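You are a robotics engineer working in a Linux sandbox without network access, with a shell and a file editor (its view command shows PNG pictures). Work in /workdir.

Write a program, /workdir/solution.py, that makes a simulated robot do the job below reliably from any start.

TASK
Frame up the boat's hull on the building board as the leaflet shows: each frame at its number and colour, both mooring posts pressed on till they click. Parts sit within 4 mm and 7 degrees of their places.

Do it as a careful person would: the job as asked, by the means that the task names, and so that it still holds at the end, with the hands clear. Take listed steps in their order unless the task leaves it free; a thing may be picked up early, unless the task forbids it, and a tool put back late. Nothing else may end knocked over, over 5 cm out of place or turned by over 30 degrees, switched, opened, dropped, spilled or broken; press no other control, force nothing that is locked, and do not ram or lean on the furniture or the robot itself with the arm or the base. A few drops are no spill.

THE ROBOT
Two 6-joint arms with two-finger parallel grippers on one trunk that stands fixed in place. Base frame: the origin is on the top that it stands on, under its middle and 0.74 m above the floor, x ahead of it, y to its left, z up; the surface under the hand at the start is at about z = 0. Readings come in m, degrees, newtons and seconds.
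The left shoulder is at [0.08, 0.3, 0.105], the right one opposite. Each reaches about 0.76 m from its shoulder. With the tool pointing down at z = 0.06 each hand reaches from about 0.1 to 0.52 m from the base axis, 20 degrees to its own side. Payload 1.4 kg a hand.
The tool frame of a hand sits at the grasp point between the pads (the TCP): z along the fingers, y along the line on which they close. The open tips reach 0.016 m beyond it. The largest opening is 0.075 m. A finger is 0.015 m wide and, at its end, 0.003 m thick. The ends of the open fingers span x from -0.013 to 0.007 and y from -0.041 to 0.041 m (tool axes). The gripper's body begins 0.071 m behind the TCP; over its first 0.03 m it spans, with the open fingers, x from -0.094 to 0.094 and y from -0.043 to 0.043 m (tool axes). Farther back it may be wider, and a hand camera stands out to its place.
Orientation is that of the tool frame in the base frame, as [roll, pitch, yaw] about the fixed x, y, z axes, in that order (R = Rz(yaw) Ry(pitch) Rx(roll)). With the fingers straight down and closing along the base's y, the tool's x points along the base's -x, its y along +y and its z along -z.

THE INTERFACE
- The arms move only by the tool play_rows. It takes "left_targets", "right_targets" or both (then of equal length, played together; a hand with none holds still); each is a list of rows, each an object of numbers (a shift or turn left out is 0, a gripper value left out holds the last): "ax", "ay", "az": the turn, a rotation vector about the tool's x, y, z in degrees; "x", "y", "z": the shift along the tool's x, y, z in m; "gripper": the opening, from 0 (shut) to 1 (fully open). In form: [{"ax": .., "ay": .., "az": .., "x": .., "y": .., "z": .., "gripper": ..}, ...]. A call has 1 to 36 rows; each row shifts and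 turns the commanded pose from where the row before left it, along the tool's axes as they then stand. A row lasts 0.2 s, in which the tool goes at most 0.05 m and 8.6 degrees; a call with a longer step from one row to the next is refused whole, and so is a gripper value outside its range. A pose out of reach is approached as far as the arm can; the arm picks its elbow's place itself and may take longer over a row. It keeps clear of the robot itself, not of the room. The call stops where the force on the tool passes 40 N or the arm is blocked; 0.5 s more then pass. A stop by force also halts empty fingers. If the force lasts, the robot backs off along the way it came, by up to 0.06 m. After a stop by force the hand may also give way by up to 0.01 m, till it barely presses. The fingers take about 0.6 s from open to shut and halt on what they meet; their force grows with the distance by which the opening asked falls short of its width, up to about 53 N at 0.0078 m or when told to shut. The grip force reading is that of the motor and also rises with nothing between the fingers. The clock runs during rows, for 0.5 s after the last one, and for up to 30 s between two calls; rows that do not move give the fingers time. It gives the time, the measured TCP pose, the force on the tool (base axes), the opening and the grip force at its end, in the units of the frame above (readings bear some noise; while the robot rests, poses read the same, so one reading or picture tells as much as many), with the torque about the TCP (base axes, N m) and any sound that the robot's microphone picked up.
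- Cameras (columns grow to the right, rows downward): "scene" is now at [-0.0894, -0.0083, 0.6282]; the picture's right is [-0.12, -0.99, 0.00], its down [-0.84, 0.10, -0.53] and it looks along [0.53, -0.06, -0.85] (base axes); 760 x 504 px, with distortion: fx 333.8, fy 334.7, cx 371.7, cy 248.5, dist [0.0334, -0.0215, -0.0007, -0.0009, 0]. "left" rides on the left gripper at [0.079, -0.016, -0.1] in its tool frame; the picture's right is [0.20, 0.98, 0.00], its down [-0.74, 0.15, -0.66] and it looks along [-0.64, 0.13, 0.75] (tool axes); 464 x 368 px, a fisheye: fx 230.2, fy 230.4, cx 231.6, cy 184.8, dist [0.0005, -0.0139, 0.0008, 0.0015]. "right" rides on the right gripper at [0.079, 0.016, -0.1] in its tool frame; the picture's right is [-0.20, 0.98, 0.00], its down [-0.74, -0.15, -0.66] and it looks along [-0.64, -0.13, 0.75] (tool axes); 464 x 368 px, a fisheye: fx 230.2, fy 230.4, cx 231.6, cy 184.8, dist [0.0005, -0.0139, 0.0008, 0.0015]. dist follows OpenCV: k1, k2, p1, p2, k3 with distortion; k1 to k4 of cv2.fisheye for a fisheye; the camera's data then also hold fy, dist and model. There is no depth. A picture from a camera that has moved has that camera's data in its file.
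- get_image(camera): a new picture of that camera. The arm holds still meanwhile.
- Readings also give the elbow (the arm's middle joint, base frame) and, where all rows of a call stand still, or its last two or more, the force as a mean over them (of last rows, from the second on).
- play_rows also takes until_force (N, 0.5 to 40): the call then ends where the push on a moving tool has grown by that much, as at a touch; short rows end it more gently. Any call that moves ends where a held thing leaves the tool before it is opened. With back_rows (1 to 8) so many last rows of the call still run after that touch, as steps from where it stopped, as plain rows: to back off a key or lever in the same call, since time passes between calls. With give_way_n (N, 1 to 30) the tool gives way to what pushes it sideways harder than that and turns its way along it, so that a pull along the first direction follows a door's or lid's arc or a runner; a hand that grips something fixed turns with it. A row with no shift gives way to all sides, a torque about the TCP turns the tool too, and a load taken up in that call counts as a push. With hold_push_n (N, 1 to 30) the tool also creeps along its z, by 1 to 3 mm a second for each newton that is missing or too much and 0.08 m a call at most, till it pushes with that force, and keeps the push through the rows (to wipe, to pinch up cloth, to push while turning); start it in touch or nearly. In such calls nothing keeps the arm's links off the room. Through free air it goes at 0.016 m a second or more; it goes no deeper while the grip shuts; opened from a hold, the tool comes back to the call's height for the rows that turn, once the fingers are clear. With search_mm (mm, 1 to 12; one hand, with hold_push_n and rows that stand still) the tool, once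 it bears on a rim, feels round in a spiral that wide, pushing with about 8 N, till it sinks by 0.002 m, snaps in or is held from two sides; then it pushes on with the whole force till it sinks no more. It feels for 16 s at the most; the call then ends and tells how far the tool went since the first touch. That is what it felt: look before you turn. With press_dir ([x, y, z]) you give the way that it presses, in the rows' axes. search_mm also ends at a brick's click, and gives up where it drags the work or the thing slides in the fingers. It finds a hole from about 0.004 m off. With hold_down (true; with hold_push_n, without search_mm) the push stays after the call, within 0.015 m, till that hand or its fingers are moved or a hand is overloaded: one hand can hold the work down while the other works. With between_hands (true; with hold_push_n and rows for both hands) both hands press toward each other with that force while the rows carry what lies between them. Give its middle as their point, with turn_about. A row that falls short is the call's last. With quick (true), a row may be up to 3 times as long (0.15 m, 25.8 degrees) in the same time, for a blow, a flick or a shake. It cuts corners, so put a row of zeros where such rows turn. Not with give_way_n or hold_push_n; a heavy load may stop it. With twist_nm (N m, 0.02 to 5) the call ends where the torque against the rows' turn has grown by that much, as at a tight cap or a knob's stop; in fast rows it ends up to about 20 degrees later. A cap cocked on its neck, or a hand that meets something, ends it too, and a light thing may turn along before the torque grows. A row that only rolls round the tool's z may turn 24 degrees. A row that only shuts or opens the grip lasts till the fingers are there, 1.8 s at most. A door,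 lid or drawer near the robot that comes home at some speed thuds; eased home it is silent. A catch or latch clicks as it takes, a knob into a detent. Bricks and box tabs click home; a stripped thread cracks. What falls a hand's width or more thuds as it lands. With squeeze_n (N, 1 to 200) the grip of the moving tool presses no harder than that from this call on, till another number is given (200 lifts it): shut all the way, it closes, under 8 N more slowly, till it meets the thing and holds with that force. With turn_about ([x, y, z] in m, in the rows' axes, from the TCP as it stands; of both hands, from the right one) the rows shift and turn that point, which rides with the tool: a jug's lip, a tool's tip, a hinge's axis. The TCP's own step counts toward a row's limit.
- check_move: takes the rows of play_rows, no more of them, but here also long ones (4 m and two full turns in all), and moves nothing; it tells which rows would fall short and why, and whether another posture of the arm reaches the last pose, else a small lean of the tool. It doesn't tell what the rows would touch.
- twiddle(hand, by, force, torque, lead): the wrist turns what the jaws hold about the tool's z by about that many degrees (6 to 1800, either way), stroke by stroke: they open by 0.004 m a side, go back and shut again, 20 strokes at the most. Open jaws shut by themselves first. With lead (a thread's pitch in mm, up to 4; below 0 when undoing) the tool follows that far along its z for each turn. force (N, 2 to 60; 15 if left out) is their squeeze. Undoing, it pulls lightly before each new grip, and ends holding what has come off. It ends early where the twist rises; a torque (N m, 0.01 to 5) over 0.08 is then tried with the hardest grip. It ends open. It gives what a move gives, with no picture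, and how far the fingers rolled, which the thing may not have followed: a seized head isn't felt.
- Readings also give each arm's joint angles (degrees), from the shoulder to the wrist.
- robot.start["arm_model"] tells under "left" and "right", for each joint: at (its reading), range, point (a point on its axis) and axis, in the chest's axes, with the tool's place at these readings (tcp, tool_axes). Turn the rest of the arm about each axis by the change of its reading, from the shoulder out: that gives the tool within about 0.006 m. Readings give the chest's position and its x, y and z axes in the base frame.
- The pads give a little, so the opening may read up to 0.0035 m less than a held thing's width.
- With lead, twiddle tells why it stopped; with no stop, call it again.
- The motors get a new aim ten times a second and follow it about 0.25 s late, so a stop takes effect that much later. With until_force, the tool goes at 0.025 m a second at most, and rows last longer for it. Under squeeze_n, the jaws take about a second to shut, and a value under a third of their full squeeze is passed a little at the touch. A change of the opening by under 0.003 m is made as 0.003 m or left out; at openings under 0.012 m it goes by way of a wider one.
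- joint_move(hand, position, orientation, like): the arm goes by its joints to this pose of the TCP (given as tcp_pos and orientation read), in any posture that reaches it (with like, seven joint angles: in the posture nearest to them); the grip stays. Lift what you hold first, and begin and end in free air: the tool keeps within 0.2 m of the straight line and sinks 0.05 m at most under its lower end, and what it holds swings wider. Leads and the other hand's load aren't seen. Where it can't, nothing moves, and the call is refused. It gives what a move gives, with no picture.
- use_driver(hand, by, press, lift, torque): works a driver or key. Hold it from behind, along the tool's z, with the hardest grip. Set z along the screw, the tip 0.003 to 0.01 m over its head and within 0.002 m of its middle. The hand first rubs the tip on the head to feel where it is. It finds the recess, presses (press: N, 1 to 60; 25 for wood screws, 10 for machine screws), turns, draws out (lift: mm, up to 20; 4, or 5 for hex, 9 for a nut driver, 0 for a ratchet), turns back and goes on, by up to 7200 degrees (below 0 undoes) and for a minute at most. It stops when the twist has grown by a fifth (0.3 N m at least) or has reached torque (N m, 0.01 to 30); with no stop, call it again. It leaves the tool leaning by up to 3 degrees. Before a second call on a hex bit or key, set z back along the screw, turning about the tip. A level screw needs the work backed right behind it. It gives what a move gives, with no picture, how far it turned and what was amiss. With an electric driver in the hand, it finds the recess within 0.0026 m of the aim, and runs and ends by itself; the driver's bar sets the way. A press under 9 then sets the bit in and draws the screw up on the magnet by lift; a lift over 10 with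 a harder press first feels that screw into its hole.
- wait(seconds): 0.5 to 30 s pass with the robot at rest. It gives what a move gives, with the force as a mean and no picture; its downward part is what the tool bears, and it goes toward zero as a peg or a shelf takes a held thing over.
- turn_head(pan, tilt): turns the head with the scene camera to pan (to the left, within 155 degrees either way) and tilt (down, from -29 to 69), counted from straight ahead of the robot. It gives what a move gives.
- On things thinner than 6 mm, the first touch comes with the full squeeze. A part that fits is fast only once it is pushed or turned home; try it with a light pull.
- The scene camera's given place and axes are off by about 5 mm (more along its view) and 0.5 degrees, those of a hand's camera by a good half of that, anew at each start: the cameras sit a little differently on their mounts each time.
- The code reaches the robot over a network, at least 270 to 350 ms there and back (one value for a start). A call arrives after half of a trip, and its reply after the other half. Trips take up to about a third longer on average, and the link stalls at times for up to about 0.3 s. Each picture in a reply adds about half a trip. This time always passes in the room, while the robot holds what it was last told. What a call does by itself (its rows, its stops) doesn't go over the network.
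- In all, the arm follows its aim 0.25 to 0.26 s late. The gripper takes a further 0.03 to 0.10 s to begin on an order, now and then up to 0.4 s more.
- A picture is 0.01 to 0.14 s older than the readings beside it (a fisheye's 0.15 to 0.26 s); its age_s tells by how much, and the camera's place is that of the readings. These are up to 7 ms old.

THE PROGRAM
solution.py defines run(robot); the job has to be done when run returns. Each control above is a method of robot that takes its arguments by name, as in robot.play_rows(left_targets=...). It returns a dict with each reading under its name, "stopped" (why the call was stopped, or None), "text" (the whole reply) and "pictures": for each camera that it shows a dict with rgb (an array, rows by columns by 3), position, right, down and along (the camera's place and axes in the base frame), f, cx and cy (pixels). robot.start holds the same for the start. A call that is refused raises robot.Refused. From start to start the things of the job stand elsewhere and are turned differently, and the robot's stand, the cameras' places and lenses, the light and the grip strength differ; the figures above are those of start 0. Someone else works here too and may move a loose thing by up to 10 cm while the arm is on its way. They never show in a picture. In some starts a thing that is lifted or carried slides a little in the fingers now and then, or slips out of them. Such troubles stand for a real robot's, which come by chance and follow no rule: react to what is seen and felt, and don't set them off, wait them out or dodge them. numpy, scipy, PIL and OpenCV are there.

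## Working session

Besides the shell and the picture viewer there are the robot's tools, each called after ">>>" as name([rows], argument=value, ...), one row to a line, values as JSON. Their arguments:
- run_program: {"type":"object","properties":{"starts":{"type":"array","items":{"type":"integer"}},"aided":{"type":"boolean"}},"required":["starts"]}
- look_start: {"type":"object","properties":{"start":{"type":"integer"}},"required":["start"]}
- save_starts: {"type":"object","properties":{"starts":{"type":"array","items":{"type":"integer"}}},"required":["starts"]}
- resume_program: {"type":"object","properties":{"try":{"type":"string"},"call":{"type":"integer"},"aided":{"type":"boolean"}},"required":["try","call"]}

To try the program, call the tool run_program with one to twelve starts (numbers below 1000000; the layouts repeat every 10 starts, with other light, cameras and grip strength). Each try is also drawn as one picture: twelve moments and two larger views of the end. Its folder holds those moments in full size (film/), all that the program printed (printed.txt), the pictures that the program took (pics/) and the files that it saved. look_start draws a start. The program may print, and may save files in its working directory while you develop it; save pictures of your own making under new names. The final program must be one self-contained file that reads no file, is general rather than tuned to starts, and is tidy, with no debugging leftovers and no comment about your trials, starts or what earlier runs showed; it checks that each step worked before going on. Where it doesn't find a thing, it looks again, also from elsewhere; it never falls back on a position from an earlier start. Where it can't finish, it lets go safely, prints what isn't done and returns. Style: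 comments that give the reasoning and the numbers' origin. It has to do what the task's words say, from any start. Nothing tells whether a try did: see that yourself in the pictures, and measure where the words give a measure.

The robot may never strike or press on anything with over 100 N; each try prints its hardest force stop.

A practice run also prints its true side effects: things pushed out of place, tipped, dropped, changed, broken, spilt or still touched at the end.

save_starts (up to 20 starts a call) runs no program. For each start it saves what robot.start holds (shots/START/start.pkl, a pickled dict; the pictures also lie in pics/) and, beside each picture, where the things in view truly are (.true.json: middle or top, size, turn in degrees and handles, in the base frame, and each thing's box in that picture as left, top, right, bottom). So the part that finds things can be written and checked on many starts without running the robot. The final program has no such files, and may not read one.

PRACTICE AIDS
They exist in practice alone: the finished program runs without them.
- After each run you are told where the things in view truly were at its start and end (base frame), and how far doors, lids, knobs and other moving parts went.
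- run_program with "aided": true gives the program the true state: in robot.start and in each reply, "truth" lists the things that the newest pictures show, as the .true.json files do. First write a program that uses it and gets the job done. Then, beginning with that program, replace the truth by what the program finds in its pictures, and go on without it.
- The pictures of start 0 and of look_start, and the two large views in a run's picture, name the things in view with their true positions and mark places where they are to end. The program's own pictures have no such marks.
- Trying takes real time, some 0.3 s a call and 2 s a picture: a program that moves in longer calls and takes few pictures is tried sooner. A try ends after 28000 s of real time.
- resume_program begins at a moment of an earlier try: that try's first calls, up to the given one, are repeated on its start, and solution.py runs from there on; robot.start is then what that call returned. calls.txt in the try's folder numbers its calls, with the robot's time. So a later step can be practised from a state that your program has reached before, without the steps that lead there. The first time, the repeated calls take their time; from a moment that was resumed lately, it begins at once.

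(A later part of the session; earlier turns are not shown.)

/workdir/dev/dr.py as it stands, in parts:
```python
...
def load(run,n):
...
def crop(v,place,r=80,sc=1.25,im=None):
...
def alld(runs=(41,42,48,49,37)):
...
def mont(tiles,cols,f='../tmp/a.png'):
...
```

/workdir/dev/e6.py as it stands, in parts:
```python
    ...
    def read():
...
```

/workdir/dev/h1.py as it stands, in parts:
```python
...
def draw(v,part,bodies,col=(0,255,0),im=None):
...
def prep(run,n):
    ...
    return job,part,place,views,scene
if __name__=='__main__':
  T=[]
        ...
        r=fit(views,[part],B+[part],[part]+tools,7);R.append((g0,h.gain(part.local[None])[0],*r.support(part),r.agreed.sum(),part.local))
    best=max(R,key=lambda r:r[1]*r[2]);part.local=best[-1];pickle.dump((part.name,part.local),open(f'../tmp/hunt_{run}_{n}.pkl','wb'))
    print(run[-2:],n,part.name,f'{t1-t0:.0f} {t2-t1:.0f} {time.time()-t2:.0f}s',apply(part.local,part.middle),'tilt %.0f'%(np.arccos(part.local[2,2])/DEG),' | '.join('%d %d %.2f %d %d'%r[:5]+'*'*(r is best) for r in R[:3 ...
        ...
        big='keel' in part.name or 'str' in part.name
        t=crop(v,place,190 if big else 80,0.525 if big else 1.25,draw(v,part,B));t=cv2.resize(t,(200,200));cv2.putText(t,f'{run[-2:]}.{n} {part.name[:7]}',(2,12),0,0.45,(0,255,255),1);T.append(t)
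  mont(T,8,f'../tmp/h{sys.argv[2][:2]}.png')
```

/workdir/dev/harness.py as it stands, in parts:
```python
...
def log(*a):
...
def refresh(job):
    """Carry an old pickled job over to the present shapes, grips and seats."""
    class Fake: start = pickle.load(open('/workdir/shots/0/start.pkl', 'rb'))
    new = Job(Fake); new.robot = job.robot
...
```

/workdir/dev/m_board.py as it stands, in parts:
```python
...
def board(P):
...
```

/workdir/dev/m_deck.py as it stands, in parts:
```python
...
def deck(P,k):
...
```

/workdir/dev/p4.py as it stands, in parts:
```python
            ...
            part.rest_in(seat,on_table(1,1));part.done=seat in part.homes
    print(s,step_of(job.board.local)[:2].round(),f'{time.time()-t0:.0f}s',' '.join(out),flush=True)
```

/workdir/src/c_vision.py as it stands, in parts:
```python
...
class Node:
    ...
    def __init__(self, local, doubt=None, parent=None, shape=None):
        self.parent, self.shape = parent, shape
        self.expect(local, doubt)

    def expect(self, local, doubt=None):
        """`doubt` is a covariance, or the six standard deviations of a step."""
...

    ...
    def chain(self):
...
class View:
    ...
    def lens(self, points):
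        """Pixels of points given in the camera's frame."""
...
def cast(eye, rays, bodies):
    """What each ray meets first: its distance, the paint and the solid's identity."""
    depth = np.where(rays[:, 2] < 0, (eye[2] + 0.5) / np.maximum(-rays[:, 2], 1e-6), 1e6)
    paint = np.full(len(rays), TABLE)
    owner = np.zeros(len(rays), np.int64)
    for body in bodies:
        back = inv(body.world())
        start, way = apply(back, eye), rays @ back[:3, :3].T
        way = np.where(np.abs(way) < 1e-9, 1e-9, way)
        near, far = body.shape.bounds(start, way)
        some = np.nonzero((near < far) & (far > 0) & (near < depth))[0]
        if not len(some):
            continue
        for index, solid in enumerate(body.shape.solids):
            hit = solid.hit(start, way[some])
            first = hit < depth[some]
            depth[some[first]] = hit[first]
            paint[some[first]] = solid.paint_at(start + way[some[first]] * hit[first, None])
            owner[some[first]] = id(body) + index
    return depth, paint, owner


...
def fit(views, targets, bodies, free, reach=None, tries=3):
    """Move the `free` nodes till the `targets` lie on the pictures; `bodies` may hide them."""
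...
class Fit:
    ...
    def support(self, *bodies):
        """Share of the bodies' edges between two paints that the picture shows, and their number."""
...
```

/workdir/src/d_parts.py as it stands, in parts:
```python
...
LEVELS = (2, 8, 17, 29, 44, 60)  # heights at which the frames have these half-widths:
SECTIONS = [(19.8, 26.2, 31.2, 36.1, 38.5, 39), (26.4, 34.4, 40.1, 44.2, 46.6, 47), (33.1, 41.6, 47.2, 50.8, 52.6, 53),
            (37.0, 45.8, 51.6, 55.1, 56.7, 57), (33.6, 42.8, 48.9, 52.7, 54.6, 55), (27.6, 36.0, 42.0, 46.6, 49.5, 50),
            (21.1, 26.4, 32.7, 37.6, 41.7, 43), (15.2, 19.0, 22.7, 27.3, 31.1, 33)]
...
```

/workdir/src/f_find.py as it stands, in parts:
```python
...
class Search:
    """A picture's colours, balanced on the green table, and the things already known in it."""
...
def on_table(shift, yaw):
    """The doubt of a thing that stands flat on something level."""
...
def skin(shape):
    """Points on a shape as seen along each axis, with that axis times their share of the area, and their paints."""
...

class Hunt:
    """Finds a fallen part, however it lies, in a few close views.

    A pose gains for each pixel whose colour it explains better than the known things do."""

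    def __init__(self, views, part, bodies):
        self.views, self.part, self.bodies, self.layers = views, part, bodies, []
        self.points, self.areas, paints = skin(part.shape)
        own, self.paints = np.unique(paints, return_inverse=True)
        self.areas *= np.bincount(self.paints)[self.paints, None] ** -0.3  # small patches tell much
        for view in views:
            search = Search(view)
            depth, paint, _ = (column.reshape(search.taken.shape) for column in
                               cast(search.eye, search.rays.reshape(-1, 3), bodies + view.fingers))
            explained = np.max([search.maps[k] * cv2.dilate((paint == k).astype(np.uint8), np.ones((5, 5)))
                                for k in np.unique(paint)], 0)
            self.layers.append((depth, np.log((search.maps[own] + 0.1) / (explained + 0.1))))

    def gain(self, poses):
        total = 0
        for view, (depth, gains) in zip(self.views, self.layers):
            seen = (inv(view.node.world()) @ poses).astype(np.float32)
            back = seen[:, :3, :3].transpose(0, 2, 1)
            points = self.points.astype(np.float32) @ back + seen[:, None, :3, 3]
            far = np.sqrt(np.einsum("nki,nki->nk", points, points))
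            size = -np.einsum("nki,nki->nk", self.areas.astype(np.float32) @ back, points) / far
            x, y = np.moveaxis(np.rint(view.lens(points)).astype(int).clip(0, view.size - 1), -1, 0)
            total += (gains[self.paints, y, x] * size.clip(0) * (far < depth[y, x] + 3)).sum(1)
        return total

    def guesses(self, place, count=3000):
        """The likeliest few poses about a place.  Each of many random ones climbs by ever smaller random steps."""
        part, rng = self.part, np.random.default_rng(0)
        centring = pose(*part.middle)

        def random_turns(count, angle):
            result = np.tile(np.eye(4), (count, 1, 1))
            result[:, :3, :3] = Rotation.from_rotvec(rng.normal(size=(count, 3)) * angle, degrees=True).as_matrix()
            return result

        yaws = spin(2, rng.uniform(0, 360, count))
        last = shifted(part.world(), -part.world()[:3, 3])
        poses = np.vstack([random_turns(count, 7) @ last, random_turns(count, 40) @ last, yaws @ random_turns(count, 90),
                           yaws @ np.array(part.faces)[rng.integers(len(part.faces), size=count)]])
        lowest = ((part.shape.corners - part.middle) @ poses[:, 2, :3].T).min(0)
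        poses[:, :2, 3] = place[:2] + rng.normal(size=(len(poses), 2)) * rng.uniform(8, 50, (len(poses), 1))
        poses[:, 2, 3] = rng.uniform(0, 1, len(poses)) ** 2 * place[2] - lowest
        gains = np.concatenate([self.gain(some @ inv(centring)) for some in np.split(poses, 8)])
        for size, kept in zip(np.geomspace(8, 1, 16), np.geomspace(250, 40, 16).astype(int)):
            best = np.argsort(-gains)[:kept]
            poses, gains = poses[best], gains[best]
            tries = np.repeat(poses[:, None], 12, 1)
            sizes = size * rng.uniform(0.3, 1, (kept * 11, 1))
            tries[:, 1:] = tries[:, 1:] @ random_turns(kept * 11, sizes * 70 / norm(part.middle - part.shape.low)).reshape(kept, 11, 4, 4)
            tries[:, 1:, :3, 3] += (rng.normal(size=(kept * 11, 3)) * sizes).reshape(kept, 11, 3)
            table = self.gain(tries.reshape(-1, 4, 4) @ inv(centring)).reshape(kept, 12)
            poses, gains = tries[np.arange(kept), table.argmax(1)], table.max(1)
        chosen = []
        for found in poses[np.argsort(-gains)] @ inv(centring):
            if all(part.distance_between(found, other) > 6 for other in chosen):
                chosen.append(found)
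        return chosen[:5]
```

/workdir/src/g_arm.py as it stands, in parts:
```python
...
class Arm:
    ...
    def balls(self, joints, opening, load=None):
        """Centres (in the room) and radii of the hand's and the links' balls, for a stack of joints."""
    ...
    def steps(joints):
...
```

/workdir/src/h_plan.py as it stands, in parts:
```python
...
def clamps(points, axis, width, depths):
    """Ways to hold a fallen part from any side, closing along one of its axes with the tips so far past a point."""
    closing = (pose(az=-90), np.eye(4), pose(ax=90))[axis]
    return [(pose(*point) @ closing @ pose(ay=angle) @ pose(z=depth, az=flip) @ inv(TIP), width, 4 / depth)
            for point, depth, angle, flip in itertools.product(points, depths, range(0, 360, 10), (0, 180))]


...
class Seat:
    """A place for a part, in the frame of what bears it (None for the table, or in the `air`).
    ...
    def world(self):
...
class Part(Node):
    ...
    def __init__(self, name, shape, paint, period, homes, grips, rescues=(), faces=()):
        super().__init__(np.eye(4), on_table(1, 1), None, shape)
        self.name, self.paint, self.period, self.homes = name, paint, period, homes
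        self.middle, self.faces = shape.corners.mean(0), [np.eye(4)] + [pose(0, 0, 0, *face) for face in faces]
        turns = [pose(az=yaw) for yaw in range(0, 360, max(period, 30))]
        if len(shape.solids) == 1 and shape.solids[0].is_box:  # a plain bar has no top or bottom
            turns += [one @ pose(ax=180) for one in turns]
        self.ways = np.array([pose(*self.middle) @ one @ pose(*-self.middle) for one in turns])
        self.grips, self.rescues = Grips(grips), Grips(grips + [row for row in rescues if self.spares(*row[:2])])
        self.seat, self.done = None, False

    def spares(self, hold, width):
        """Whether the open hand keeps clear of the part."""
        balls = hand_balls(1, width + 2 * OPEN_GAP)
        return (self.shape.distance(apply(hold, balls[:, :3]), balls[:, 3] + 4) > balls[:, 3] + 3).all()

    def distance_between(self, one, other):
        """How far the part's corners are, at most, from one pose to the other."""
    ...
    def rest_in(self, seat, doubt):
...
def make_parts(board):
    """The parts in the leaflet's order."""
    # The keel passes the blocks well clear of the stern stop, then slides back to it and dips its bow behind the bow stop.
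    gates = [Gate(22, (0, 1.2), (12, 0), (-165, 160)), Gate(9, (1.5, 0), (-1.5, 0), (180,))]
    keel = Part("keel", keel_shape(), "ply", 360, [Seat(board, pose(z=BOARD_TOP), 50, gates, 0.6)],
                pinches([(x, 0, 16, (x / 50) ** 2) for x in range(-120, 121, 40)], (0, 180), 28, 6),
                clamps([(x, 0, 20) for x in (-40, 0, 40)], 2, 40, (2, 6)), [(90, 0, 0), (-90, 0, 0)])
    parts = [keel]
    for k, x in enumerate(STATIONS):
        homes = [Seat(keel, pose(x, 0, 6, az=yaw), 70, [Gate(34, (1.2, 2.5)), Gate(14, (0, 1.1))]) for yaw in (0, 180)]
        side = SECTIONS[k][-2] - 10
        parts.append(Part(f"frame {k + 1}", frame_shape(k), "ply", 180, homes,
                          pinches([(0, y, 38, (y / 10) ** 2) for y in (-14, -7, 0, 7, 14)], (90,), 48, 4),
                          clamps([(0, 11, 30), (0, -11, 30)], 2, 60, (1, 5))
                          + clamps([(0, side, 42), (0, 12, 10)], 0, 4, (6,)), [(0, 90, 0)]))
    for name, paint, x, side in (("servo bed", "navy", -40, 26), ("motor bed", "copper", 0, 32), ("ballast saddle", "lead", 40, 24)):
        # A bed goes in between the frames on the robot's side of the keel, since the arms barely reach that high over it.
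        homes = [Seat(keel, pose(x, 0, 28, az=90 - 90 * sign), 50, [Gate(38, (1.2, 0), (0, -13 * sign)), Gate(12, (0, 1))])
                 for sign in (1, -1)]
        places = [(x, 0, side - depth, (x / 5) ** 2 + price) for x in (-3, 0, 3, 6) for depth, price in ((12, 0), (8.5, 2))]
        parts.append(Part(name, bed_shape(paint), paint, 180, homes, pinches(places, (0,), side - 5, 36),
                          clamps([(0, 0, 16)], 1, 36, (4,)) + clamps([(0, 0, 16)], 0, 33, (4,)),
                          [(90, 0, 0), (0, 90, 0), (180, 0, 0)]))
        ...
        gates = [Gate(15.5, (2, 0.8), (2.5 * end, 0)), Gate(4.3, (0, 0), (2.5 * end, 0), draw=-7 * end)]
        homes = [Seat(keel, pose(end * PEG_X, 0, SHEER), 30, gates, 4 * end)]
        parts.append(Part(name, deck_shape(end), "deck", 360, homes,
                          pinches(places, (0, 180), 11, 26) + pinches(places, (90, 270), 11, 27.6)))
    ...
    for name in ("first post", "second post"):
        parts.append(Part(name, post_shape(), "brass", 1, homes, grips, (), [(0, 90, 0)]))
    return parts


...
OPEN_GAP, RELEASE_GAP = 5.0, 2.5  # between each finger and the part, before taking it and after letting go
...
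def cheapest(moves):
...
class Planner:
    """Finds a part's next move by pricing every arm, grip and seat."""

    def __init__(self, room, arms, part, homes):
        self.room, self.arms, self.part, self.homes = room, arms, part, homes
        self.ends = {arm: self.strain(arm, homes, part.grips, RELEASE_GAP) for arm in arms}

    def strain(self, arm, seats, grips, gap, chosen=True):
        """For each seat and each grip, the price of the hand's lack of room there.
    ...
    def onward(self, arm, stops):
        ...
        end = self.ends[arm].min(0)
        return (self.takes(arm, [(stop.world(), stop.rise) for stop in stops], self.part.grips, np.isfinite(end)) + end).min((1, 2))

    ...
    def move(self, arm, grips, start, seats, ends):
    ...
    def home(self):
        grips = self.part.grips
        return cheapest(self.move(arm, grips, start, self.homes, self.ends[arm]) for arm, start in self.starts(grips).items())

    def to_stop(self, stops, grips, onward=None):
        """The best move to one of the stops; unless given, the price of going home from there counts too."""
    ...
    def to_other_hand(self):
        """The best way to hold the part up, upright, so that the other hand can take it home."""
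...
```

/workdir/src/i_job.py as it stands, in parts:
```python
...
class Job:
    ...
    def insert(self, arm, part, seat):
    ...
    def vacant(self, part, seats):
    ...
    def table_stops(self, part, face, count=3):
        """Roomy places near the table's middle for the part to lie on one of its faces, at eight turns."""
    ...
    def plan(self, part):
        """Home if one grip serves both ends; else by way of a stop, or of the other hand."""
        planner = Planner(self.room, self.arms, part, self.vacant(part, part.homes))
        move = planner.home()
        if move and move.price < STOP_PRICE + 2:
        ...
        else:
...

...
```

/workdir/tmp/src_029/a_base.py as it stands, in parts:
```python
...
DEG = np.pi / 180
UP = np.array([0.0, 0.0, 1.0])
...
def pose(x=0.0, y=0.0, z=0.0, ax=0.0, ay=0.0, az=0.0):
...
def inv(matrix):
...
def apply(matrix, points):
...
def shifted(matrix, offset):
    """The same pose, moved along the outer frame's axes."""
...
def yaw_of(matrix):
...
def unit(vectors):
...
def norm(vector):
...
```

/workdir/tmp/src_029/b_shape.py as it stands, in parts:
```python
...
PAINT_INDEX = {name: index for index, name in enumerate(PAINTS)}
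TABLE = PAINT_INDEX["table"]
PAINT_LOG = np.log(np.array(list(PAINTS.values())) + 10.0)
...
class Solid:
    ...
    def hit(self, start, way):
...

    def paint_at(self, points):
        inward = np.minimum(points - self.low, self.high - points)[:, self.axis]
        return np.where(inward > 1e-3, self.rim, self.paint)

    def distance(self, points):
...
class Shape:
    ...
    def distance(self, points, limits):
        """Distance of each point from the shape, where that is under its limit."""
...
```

View /workdir/tmp/a.png

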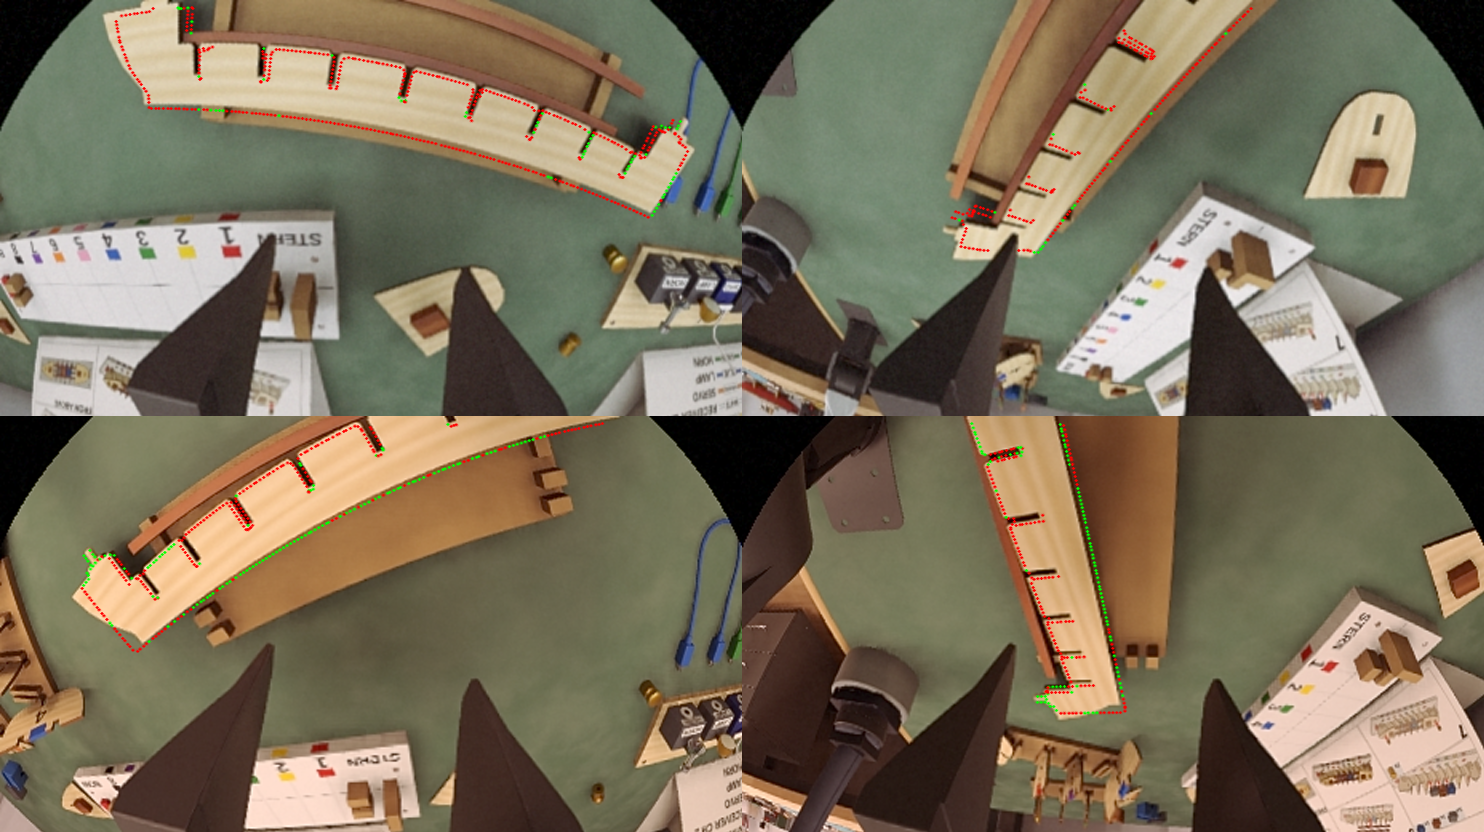

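```bash
cd /workdir; python3 - <<'E'
def sub(f,a,b,n=1):
    s=open(f).read(); assert s.count(a)==n,(f,a,s.count(a)); open(f,'w').write(s.replace(a,b))
sub('src/b_shape.py','''TABLE = PAINT_INDEX["table"]''','''TABLE, PLY, LIT_PLY = (PAINT_INDEX[name] for name in ("table", "ply", "deck"))''')
sub('src/b_shape.py','''    def paint_at(self, points):
        inward = np.minimum(points - self.low, self.high - points)[:, self.axis]
        return np.where(inward > 1e-3, self.rim, self.paint)''','''    def paint_at(self, points, up):
        """Plywood that faces up to the light is as pale as a deck."""
        inward = np.minimum(points - self.low, self.high - points)[:, self.axis]
        return np.where(inward > 1e-3, self.rim, LIT_PLY if self.paint == PLY and abs(up[self.axis]) > 0.6 else self.paint)''')
sub('src/c_vision.py','solid.paint_at(start + way[some[first]] * hit[first, None])','solid.paint_at(start + way[some[first]] * hit[first, None], back[:3, 2])')
s=open('src/f_find.py').read()
s=s[:s.index('class Hunt:')]+'''class Hunt:
    """Finds a fallen part, however it lies, in a few close views of a place.

    A pose gains for each pixel whose colour it explains better than the known things do."""

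    def __init__(self, views, part, bodies, place):
        self.views, self.part, self.bodies, self.place = views, part, bodies, place
        self.rng, self.last, self.layers = np.random.default_rng(0), part.world(), []
        self.near = [body for body in bodies if body.shape.distance(apply(inv(body.world()), [place]), np.array([120.0])) < 120]
        self.free = [view.node.parent for view in views]
        for root in dict.fromkeys(body.chain()[-1] for body in self.near):
            if root.doubt is not None:
                root.expect(root.local, on_table(4, 2.5))
                self.free.append(root)
        if self.near:
            fit(views, self.near, bodies, self.free)
        self.points, self.areas, paints = skin(part.shape)
        own, self.paints = np.unique(paints, return_inverse=True)
        self.areas *= np.bincount(self.paints)[self.paints, None] ** -0.3  # small patches tell much
        for view in views:
            search = Search(view)
            depth, paint, _ = (column.reshape(search.taken.shape) for column in
                               cast(search.eye, search.rays.reshape(-1, 3), bodies + view.fingers))
            explained = np.max([search.maps[k] * cv2.dilate((paint == k).astype(np.uint8), np.ones((5, 5)))
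                                for k in np.unique(paint)], 0)
            search.maps[PLY] = search.maps[[PLY, LIT_PLY]].max(0)
            self.layers.append((depth, np.log((search.maps[own] + 0.1) / (explained + 0.1))))
        # Heights of what the part may rest on, every 2 mm.
        grid, eye = np.insert(np.stack(np.indices((301, 301)), -1) * 2.0 - 300, 2, 0, -1), place * (1 - UP) + 1e4 * UP
        rays = unit(grid.reshape(-1, 3) - 1e4 * UP)
        self.heights = (1e4 + cast(eye, rays, bodies)[0] * rays[:, 2]).reshape(301, 301).clip(0)

    def gain(self, poses):
        total = 0
        for view, (depth, gains) in zip(self.views, self.layers):
            seen = (inv(view.node.world()) @ poses).astype(np.float32)
            back = seen[:, :3, :3].transpose(0, 2, 1)
            points = self.points.astype(np.float32) @ back + seen[:, None, :3, 3]
            far = np.sqrt(np.einsum("nki,nki->nk", points, points))
            size = -np.einsum("nki,nki->nk", self.areas.astype(np.float32) @ back, points) / far
            x, y = np.moveaxis(np.rint(view.lens(points)).astype(int).clip(0, view.size - 1), -1, 0)
            total += (gains[self.paints, y, x] * size.clip(0) * (far < depth[y, x] + 3)).sum(1)
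        return total

    def rested(self, poses):
        """The same poses, raised or lowered till the part rests on something."""
        points = self.points @ poses[:, :3, :3].transpose(0, 2, 1) + poses[:, None, :3, 3]
        x, y = np.moveaxis(np.rint((points - self.place)[..., :2] / 2 + 150).astype(int).clip(0, 300), -1, 0)
        poses[:, 2, 3] += (self.heights[x, y] - points[..., 2]).max(1)
        return poses

    def scattered(self, poses, shifts, angles, level):
        """The poses, moved and turned at random about the part's middle; `level` ones only turn about the vertical."""
        turns = self.rng.normal(size=(len(poses), 3)) * angles * (UP if level else 1)
        middles = poses[:, :3, :3] @ self.part.middle + poses[:, :3, 3] + self.rng.normal(size=(len(poses), 3)) * shifts
        result = poses.copy()
        result[:, :3, :3] = Rotation.from_rotvec(turns, degrees=True).as_matrix() @ poses[:, :3, :3]
        result[:, :3, 3] = middles - result[:, :3, :3] @ self.part.middle
        return self.rested(result) if level else result

    def guesses(self, face, count=6000):
        """The two likeliest poses on a face, or on none: the best of many random ones climb by ever smaller steps."""
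        part, level = self.part, face is not None
        start = pose(az=yaw_of(self.last)) @ face if level else self.last
        start = shifted(start, self.place - apply(start, part.middle))
        poses = self.scattered(np.tile(start, (count, 1, 1)), self.rng.uniform(8, 50, (count, 1)),
                               self.rng.choice([7, 40, 150], (count, 1)), level)
        poses = poses if level else self.rested(poses)
        gains = np.concatenate([self.gain(some) for some in np.split(poses, 6)])
        for size, kept in zip(np.geomspace(8, 1, 16), np.geomspace(100 if level else 250, 20, 16).astype(int)):
            poses = poses[np.argsort(-gains)[:kept]]
            sizes = np.tile(np.linspace(0, size, 12), kept)[:, None]
            tries = self.scattered(np.repeat(poses, 12, 0), sizes, sizes * 70 / part.radius, level)
            table = self.gain(tries).reshape(kept, 12)
            poses, gains = tries.reshape(kept, 12, 4, 4)[np.arange(kept), table.argmax(1)], table.max(1)
        best, *others = poses[np.argsort(-gains)]
        return [best] + [other for other in others if part.distance_between(best, other) > 8][:1]

    def best(self):
        """Put the part where it shows best; returns the share of its edges that show there."""
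        part, results, starts = self.part, [], [node.local for node in self.free]
        swing = 200 / part.radius
        # Most things that fall a short way stay upright.
        for odds, face in [(1, part.faces[0])] + [(0.85, face) for face in part.faces[1:]] + [(0.75, None)]:
            for node, start in zip(self.free, starts):
                node.local = start
            for guess in self.guesses(face):
                for node, start in zip(self.free, starts):
                    node.local = start
                part.expect(guess, [3, 3, 3, swing, swing, swing] if face is None else turned_doubt(guess, [3, 3, 0.7, 1, 1, swing]))
                result = fit(self.views, [part] + self.near, self.bodies + [part], [part] + self.free, 7)
                share, count = result.support(part)
                results.append((odds * share * self.gain(part.local[None])[0], share * (count > 30), [node.local for node in result.free]))
                log("      hunt", part.name, results[-1][0], share, count, apply(part.local, part.middle), np.arccos(part.local[2, 2]) / DEG)
        _, share, poses = max(results, key=lambda result: result[0])
        for node, found in zip([part] + self.free, poses):
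            node.local = found
        return share


def turned_doubt(local, spreads):
    """The doubt of a node, given its six standard deviations along the room's axes."""
    axes = block_diag(local[:3, :3], local[:3, :3])
    return axes.T @ np.diag(np.square(spreads)) @ axes
'''
open('src/f_find.py','w').write(s)
sub('src/c_vision.py','self.parent, self.shape = parent, shape\n','self.parent, self.shape, self.doubt = parent, shape, None\n')
sub('src/h_plan.py','''        turns = [pose(az=yaw) for yaw in range(0, 360, max(period, 30))]''','''        self.radius = norm(shape.high - self.middle)
        turns = [pose(az=yaw) for yaw in range(0, 360, max(period, 30))]''')
E
cd dev; cat > h3.py <<'E'
from h1 import *
import dv,ck
LOG=[]
dv.log=lambda *a:LOG.append(a)
if __name__=='__main__':
  T=[]
  for run,n in alld([int(a) for a in sys.argv[2].split(',')]):
    job,part,place,views,scene=prep(run,n)
    if sys.argv[1]!='a' and ('frame' in part.name)!=(sys.argv[1]=='f'): continue
    fresh=next(p for p in make_parts(job.board) if p.name==part.name);fresh.local=part.local;part=fresh
    t0=time.time();B=job.room.bodies;job.board.doubt=None;LOG.clear()
    share=Hunt(views,part,B,place).best();pickle.dump((part.name,part.local),open(f'../tmp/hunt_{run}_{n}.pkl','wb'))
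    R=sorted(LOG,key=lambda a:-a[2])
    print(run[-2:],n,part.name[:8],f'{time.time()-t0:.0f}s',apply(part.local,part.middle).round(),' | '.join('%d %.2f %d t%.0f'%(*r[2:5],r[6]) for r in R[:3]),flush=True)
    for v in (views+views)[:3][::2]:
        big='keel' in part.name or 'str' in part.name;r=190 if big else 25 if 'post' in part.name else 80
        t=crop(v,apply(part.local,part.middle),r,100/r,draw(v,part,B));t=cv2.resize(t,(200,200));cv2.putText(t,f'{run[-2:]}.{n} {part.name[:7]}',(2,12),0,0.45,(0,255,255),1);T.append(t)
  mont(T,8,f'../tmp/h{sys.argv[2][:2]}.png')
E
export OPENBLAS_NUM_THREADS=1; (python3 h3.py a 41,42 > ../tmp/o1.txt 2>&1 & python3 h3.py a 48,49 > ../tmp/o2.txt 2>&1; wait); cat ../tmp/o1.txt ../tmp/o2.txt
```

```text
41 0 frame 2 6s [ 303. -353.   41.] 613 0.81 342 t1 | 468 0.82 343 t0 | -25 0.23 119 t90
41 1 frame 1 7s [ 268. -183.   43.] 398 0.88 288 t1 | 327 0.89 281 t1 | 312 0.85 286 t3
41 2 frame 3 7s [ 391. -333.   51.] 691 0.85 472 t0 | 520 0.85 473 t0 | -120 0.32 561 t90
41 3 frame 4 9s [ 362. -173.   41.] 1225 0.95 412 t0 | 939 0.97 409 t0 | 935 0.96 412 t0
41 4 frame 5 7s [ 223. -186.   44.] 727 0.79 371 t1 | 585 0.82 359 t0 | 55 0.16 180 t90
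41 5 frame 6 8s [ 442. -302.   51.] 1572 0.85 438 t0 | 1187 0.85 440 t0 | 90 0.22 354 t91
41 6 ballast  18s [ 476. -464.   12.] 754 0.90 140 t1 | 610 0.86 162 t179 | 544 0.87 97 t0
41 7 servo be 18s [ 401. -486.   16.] 1296 0.97 175 t1 | 995 0.90 176 t179 | 976 0.98 173 t1
41 8 first po 10s [520. 428.  11.] 264 0.93 75 t1 | 206 0.92 76 t179 | 205 0.94 83 t179
41 9 second p 10s [367. 449.  10.] 182 0.86 72 t0 | 161 0.91 68 t178 | 83 0.59 82 t124
41 10 first st 11s [316. 193.  23.] 1068 0.95 444 t1 | 935 0.91 454 t90 | 721 0.79 451 t62
41 11 keel 8s [349. 217.  50.] 1851 0.89 885 t0 | 1830 0.89 889 t0 | 1370 0.90 882 t0
42 0 frame 4 8s [ 359. -204.   39.] 1364 0.92 398 t53 | 1361 0.92 394 t53 | 438 0.42 327 t90
42 1 frame 5 7s [ 219. -237.   15.] 2768 0.84 398 t112 | 2728 0.83 392 t113 | 2305 0.64 392 t95
42 2 frame 3 7s [ 352. -351.   42.] 599 0.85 369 t0 | 490 0.89 349 t0 | -86 0.26 130 t90
42 3 frame 8 8s [ 287. -359.   39.] 423 0.92 209 t53 | 421 0.91 211 t53 | 76 0.31 265 t90
42 4 servo be 17s [ 375. -450.   16.] 1172 0.96 169 t0 | 912 0.90 164 t179 | 873 0.96 169 t0
42 5 motor be 16s [ 269. -464.   16.] 1224 0.99 171 t1 | 918 0.99 168 t1 | 853 0.84 154 t179
42 6 first po 10s [571. 457.   9.] 242 0.99 67 t90 | 232 0.94 67 t90 | 225 0.98 66 t93
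42 7 second p 9s [455. 457.  10.] 236 0.89 70 t0 | 192 0.92 73 t178 | 181 0.92 71 t1
42 8 afterdec 4s [523. 314.   8.] 6626 1.00 474 t1 | 4983 1.00 463 t1
42 9 second s 11s [285. 282.  23.] 802 0.96 436 t0 | 643 0.87 437 t92 | 626 0.97 436 t5
42 10 keel 8s [324. 271.  31.] 5097 0.87 875 t81 | 4327 0.79 756 t83 | 4150 0.77 649 t81
48 0 frame 5 7s [117.  71.  40.] 1438 0.93 448 t0 | 1078 0.93 446 t0 | 71 0.29 203 t90
48 1 frame 3 7s [ 279. -167.   40.] 484 0.86 406 t0 | 361 0.86 402 t0 | 360 0.85 395 t1
48 2 frame 4 7s [256.  91.  41.] 1290 0.91 440 t0 | 975 0.92 440 t0 | -7 0.14 71 t89
48 3 frame 6 8s [ 347. -161.   42.] 1416 0.97 358 t0 | 1082 0.97 349 t0 | 2 0.15 377 t90
48 4 frame 8 7s [ 257. -173.   46.] 77 0.60 252 t3 | 50 0.54 142 t130 | 49 0.50 54 t61
48 5 frame 7 8s [224. 156.  33.] 1717 0.89 385 t74 | 1709 0.89 382 t74 | 231 0.16 259 t90
48 6 motor be 23s [ 183. -283.   16.] 1127 0.96 165 t1 | 841 0.96 167 t1 | 793 0.83 165 t179
48 7 ballast  16s [ 417. -303.   12.] 670 0.97 158 t1 | 519 0.89 160 t179 | 494 0.95 144 t1
48 8 first po 9s [430. 576.  11.] 231 0.90 72 t1 | 190 0.92 73 t176 | 188 0.95 74 t177
48 9 second p 9s [366. 615.  11.] 254 0.91 75 t0 | 194 0.89 66 t176 | 179 0.86 56 t3
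48 10 afterdec 5s [417. 470.   9.] 7041 1.00 444 t0 | 5280 1.00 447 t0
48 11 first st 10s [247. 376.  23.] 712 0.97 438 t1 | 595 0.92 442 t92 | 548 0.97 435 t5
48 12 keel 8s [210. 371.  23.] 3155 0.67 366 t99 | 1909 0.48 565 t92 | 1533 0.46 574 t93
49 0 frame 7 7s [ 236. -164.   40.] 623 0.94 334 t0 | 468 0.95 333 t0 | 467 0.94 331 t0
49 1 frame 6 7s [ 337. -340.   16.] 1898 0.94 398 t119 | 1874 0.93 407 t119 | 778 0.45 374 t98
49 2 frame 3 7s [ 270. -346.   42.] 715 0.84 370 t2 | 553 0.87 354 t1 | -141 0.30 395 t90
49 3 frame 8 7s [ 225. -348.   41.] 207 0.94 249 t1 | 204 0.89 244 t4 | 94 0.34 152 t1
49 4 frame 4 6s [ 301. -129.   44.] 1761 0.98 441 t32 | 1759 0.98 439 t32 | 464 0.35 435 t2
49 5 frame 5 7s [ 118. -138.   15.] 3055 0.93 413 t113 | 3030 0.93 412 t113 | 2937 0.79 321 t95
49 6 motor be 17s [ 346. -484.   16.] 1326 0.98 174 t0 | 988 0.97 174 t0 | 951 0.85 175 t180
49 7 servo be 16s [ 404. -420.   16.] 1351 1.00 175 t1 | 1013 1.00 173 t1 | 991 0.89 176 t179
49 8 first po 9s [580. 441.   9.] 50 0.65 78 t90 | 39 0.65 78 t92 | 18 0.35 63 t137
49 9 second p 9s [412. 458.  10.] 228 0.88 73 t0 | 176 0.86 73 t175 | 165 0.83 48 t6
49 10 foredeck 4s [ 505. -320.    9.] 6392 1.00 455 t1 | 4792 1.00 455 t1 | 4788 1.00 455 t1
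49 11 first st 11s [215. 205.  23.] 1211 0.96 473 t0 | 998 0.88 471 t88 | 910 0.95 465 t5
49 12 keel 7s [183. 203.  31.] 5193 0.89 748 t90 | 5171 0.88 747 t90 | 2150 0.47 783 t98
```

```bash
cd /workdir; python3 - <<'E'
def sub(f,a,b,n=1):
    s=open(f).read(); assert s.count(a)==n,(f,a,s.count(a)); open(f,'w').write(s.replace(a,b))
sub('src/f_find.py','[(0.75, None)]','[(0.8, None)]')
sub('src/f_find.py','odds * share * self.gain','odds * share ** 1.5 * self.gain')
sub('src/h_plan.py','''        side = SECTIONS[k][-2] - 10
''','''        sides = [(0, SECTIONS[k][level] - 2, LEVELS[level] - 4) for level in (5, 4, 3)]
''')
sub('src/h_plan.py','''                          clamps([(0, 11, 30), (0, -11, 30)], 2, 60, (1, 5))
                          + clamps([(0, side, 42), (0, 12, 10)], 0, 4, (6,)), [(0, 90, 0)]))''','''                          clamps([(0, 11, 30)], 2, 60, (2.5, 6)) + clamps(sides + [(0, 11, 3)], 0, 4, (7, 12)), [(0, 90, 0)]))''')
sub('src/h_plan.py','''grips, (), [(0, 90, 0)]))''','''grips, clamps([(0, 0, 7)], 1, 16, (5,)), [(0, 90, 0)]))''')
E
cd dev; cat > r1.py <<'E'
from h1 import *
class Fake: start = pickle.load(open('/workdir/shots/0/start.pkl', 'rb'))
def case(run,n,solo=True):
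    run=f'030_start{run}';old,part,place,views,scene,call=load(run,n)
    job=Job(Fake);job.arms=old.arms;job.room.gaps=old.room.gaps
    for a,b in zip([old.board,old.stand]+old.racks,[job.board,job.stand]+job.racks): b.local=a.local
    job.room.bodies=[job.board,job.stand]+job.racks;names={p.name:p for p in old.parts}
    for q in job.parts:
        p=names.get(q.name)
        if p is not None and p.seat:
            q.rest_in(job.slots[old.slots.index(p.seat)] if q in job.frames else Seat(job.stand if p.seat.bearer else None,p.seat.local,p.seat.rise),on_table(1,1))
        else:
            f=[f for f in glob.glob(f'../tmp/hunt_{run}_*.pkl') if pickle.load(open(f,'rb'))[0]==q.name]
            if not f: continue
            q.rest_in(Seat(None,pickle.load(open(f[0],'rb'))[1],60 if q in job.frames else 25),[1]*6)
        job.room.bodies.append(q)
    part=next(q for q in job.parts if q.name==part.name)
    for g in job.steps:
        if part in g: break
        for p in g:
            p.rest_in(job.vacant(p,p.homes)[0],on_table(1,1));p.done=True
            if p not in job.room.bodies: job.room.bodies.append(p)
    for p in job.frames:
        if p is not part and p.seat and p.local[2,2]<0.9 and p in job.room.bodies: job.room.bodies.remove(p)
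    return job,part
def desc(m,part):
    if m is None: return '-'
    a=part.world()@m.way@m.hold;b=m.seat.world()@m.hold;p=lambda t:round(np.arccos(-t[2,2])/DEG)
    return f'{m.price:.0f}{m.arm.side[0]} w{m.width:.0f} p{p(a)}>{p(b)}'
CASES=[(42,0),(42,3),(42,1),(48,5),(49,1),(49,4),(49,5),(42,6),(49,8),(42,10),(48,12),(49,12)]
if __name__=='__main__':
  for run,n in CASES[int(sys.argv[1])::2]:
    job,part=case(run,n);t0=time.time();pl=Planner(job.room,job.arms,part,job.vacant(part,part.homes));g=part.rescues
    st=pl.starts(g);out=[f'takes { {a.side[0]:(int(np.isfinite(s.min(0)).sum()),round(s.min(),1)) for a,s in st.items()} }','home '+desc(pl.home(),part)]
    out+=['rescue home '+desc(cheapest(pl.move(a,g,s,pl.homes,pl.strain(a,pl.homes,g,RELEASE_GAP,np.isfinite(s.min(0)))) for a,s in st.items()),part)]
    if part not in job.frames and part is not job.keel: out+=['up '+desc(pl.to_stop(job.table_stops(part,part.faces[0]),g),part)]
    t1=time.time();out+=['hand '+desc(pl.to_other_hand(),part)];t2=time.time()
    stops=[s for f in part.faces[1:] for s in job.table_stops(part,f,1)];out+=['flat '+desc(pl.to_stop(stops,g,np.zeros(len(stops))),part)]
    print(run,n,part.name,len(g.prices),'; '.join(out),f'{t1-t0:.0f} {t2-t1:.0f}s'.replace('np.float64',''),flush=True)
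E
export OPENBLAS_NUM_THREADS=1; (python3 r1.py 0 > ../tmp/o1.txt 2>&1 & python3 r1.py 1 > ../tmp/o2.txt 2>&1; wait); cat ../tmp/o1.txt ../tmp/o2.txt | sed 's/np.float64//g'
```

```text
42 0 frame 4 606 takes {'l': (3, (9.6)), 'r': (32, (1.3))}; home -; rescue home 10l w4 p67>50; hand 20r w4 p59>30; flat - 0 3s
42 1 frame 5 615 takes {'l': (0, (inf)), 'r': (4, (13.6))}; home -; rescue home -; hand 32r w60 p22>90; flat 27r w60 p22>0 0 3s
49 1 frame 6 631 takes {'l': (0, (inf)), 'r': (0, (inf))}; home -; rescue home -; hand -; flat - 0 2s
49 5 frame 5 615 takes {'l': (0, (inf)), 'r': (0, (inf))}; home -; rescue home -; hand -; flat - 0 3s
49 8 first post 152 takes {'l': (6, (3.1)), 'r': (0, (inf))}; home -; rescue home -; up -; hand -; flat 12l w16 p30>30 5 16s
48 12 keel 416 takes {'l': (0, (inf)), 'r': (0, (inf))}; home -; rescue home -; hand -; flat - 0 2s
42 3 frame 8 709 takes {'l': (0, (inf)), 'r': (0, (inf))}; home -; rescue home -; hand -; flat - 0 2s
48 5 frame 7 650 takes {'l': (45, (1.0)), 'r': (59, (0.7))}; home 6l w4 p39>45; rescue home 6l w4 p39>45; hand 19r w60 p32>90; flat 20l w60 p50>10 0 3s
49 4 frame 4 606 takes {'l': (97, (0.4)), 'r': (122, (0.5))}; home 2r w4 p3>35; rescue home 1l w4 p82>50; hand 17r w4 p38>70; flat - 0 4s
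42 6 first post 152 takes {'l': (2, (4.8)), 'r': (0, (inf))}; home -; rescue home -; up -; hand 35l w16 p30>60; flat 14l w16 p30>30 7 19s
42 10 keel 416 takes {'l': (35, (7.0)), 'r': (2, (8.0))}; home -; rescue home -; hand -; flat 15r w40 p41>40 0 1s
49 12 keel 416 takes {'l': (9, (10.0)), 'r': (12, (4.0))}; home -; rescue home -; hand 43r w40 p40>90; flat 12r w40 p30>30 0 1s
```

```bash
cd /workdir; python3 - <<'E'
def sub(f,a,b,n=1):
    s=open(f).read(); assert s.count(a)==n,(f,a,s.count(a)); open(f,'w').write(s.replace(a,b))
H='src/h_plan.py'
sub(H,'''        sides = [(0, SECTIONS[k][level] - 2, LEVELS[level] - 4) for level in (5, 4, 3)]
''','''        sides = [(0, SECTIONS[k][level] - 2, LEVELS[level] - 4) for level in (5, 4, 3)]
        # The tongue between the notches is 38 mm wide; it counts as less, so that the open fingers stand mid-notch.
        tongue = clamps([(0, 0, 56)], 1, 35.5 if k < 7 else 64.5, (0.5, 2.5, 4)) * (k > 0)
''')
sub(H,'''clamps([(0, 11, 30)], 2, 60, (2.5, 6)) + clamps(sides + [(0, 11, 3)], 0, 4, (7, 12)), [(0, 90, 0)]))''','''clamps([(0, 11, 30)], 2, 60, (1, 2.5, 6)) + clamps(sides + [(0, 11, 3)], 0, 4, (7, 12)) + tongue,
                          [(0, 90, 0)]))''')
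sub(H,'width, 4 / depth)','width, 8 / (1 + depth))')
sub(H,'balls[:, 3] + 4) > balls[:, 3] + 3)','balls[:, 3] + 4) > balls[:, 3] + 2)')
sub(H,'''    def __init__(self, room, arms, part, homes):
        self.room, self.arms, self.part, self.homes = room, arms, part, homes
        self.ends = {arm: self.strain(arm, homes, part.grips, RELEASE_GAP) for arm in arms}
''','''    def __init__(self, room, arms, part, homes, grips):
        self.room, self.arms, self.part, self.homes, self.grips = room, arms, part, homes, grips
        self.ends = {arm: self.strain(arm, homes, grips, RELEASE_GAP) for arm in arms}
''')
sub(H,'for stop in stops], self.part.grips, np.isfinite(end))','for stop in stops], self.grips, np.isfinite(end))')
sub(H,'        grips = self.part.grips\n','        grips = self.grips\n')
sub('src/i_job.py','self.vacant(part, part.homes))\n        move','self.vacant(part, part.homes), part.grips)\n        move')
E
cd dev; cat > r2.py <<'E'
from r1 import *
for run,n in CASES[int(sys.argv[1])::2]:
    job,part=case(run,n);t0=time.time();g=part.rescues;homes=job.vacant(part,part.homes);pl=Planner(job.room,job.arms,part,homes,g);p1=Planner(job.room,job.arms,part,homes,part.grips)
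    st=pl.starts(g);out=[f'takes { {a.side[0]:(int(np.isfinite(s.min(0)).sum()),round(s.min(),1)) for a,s in st.items()} }','home '+desc(pl.home(),part)]
    if part in job.posts:
        S=job.table_stops(part,part.faces[0],1);S+=[Seat(None,s.local,20,tilt=20) for s in S];out+=['up '+desc(p1.to_stop(S,g),part)]
    stops=[s for f in part.faces[1:] for s in job.table_stops(part,f,2)];m=pl.to_stop(stops,g);out+=['flat '+desc(m,part)]
    m=m or pl.to_stop(stops,g,np.zeros(len(stops)))
    if m:
        part.rest_in(m.seat,[1]*6);out+=['then '+desc(pl.home(),part)]
        if part in job.posts: out+=['up '+desc(p1.to_stop(S,g),part)]
        else: out+=['hand '+desc(p1.to_other_hand(),part)]
    print(run,n,part.name,len(g.prices),'; '.join(out),f'{time.time()-t0:.0f}s',flush=True)
E
export OPENBLAS_NUM_THREADS=1; (python3 r2.py 0 > ../tmp/o1.txt 2>&1 & python3 r2.py 1 > ../tmp/o2.txt 2>&1; wait); cat ../tmp/o1.txt ../tmp/o2.txt | sed 's/np.float64//g'
```

```text
42 0 frame 4 719 takes {'l': (3, (10.0)), 'r': (32, (1.6))}; home 10l w4 p67>50; flat - 1s
42 1 frame 5 727 takes {'l': (0, (inf)), 'r': (18, (10.3))}; home -; flat -; then -; hand 26r w60 p0>90 5s
49 1 frame 6 743 takes {'l': (0, (inf)), 'r': (0, (inf))}; home -; flat - 1s
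49 5 frame 5 727 takes {'l': (0, (inf)), 'r': (1, (13.2))}; home -; flat - 1s
49 8 first post 152 takes {'l': (6, (3.6)), 'r': (0, (inf))}; home -; up -; flat 20l w16 p30>30; then 7r w16 p35>55; up 16r w16 p35>55 7s
48 12 keel 416 takes {'l': (0, (inf)), 'r': (0, (inf))}; home -; flat - 1s
42 3 frame 8 1015 takes {'l': (0, (inf)), 'r': (0, (inf))}; home -; flat - 1s
48 5 frame 7 762 takes {'l': (59, (1.5)), 'r': (81, (1.0))}; home 6l w4 p39>45; flat -; then -; hand 32r w60 p30>90 4s
49 4 frame 4 719 takes {'l': (115, (0.4)), 'r': (126, (0.5))}; home 1l w4 p82>50; flat - 1s
42 6 first post 152 takes {'l': (2, (5.3)), 'r': (0, (inf))}; home -; up 24l w16 p30>60; flat 21l w16 p30>30; then 6l w16 p40>50; up 14l w16 p40>50 9s
42 10 keel 416 takes {'l': (35, (7.6)), 'r': (2, (8.7))}; home -; flat -; then -; hand 23r w40 p40>90 2s
49 12 keel 416 takes {'l': (9, (10.7)), 'r': (12, (4.7))}; home -; flat -; then -; hand 36l w40 p40>90 2s
```

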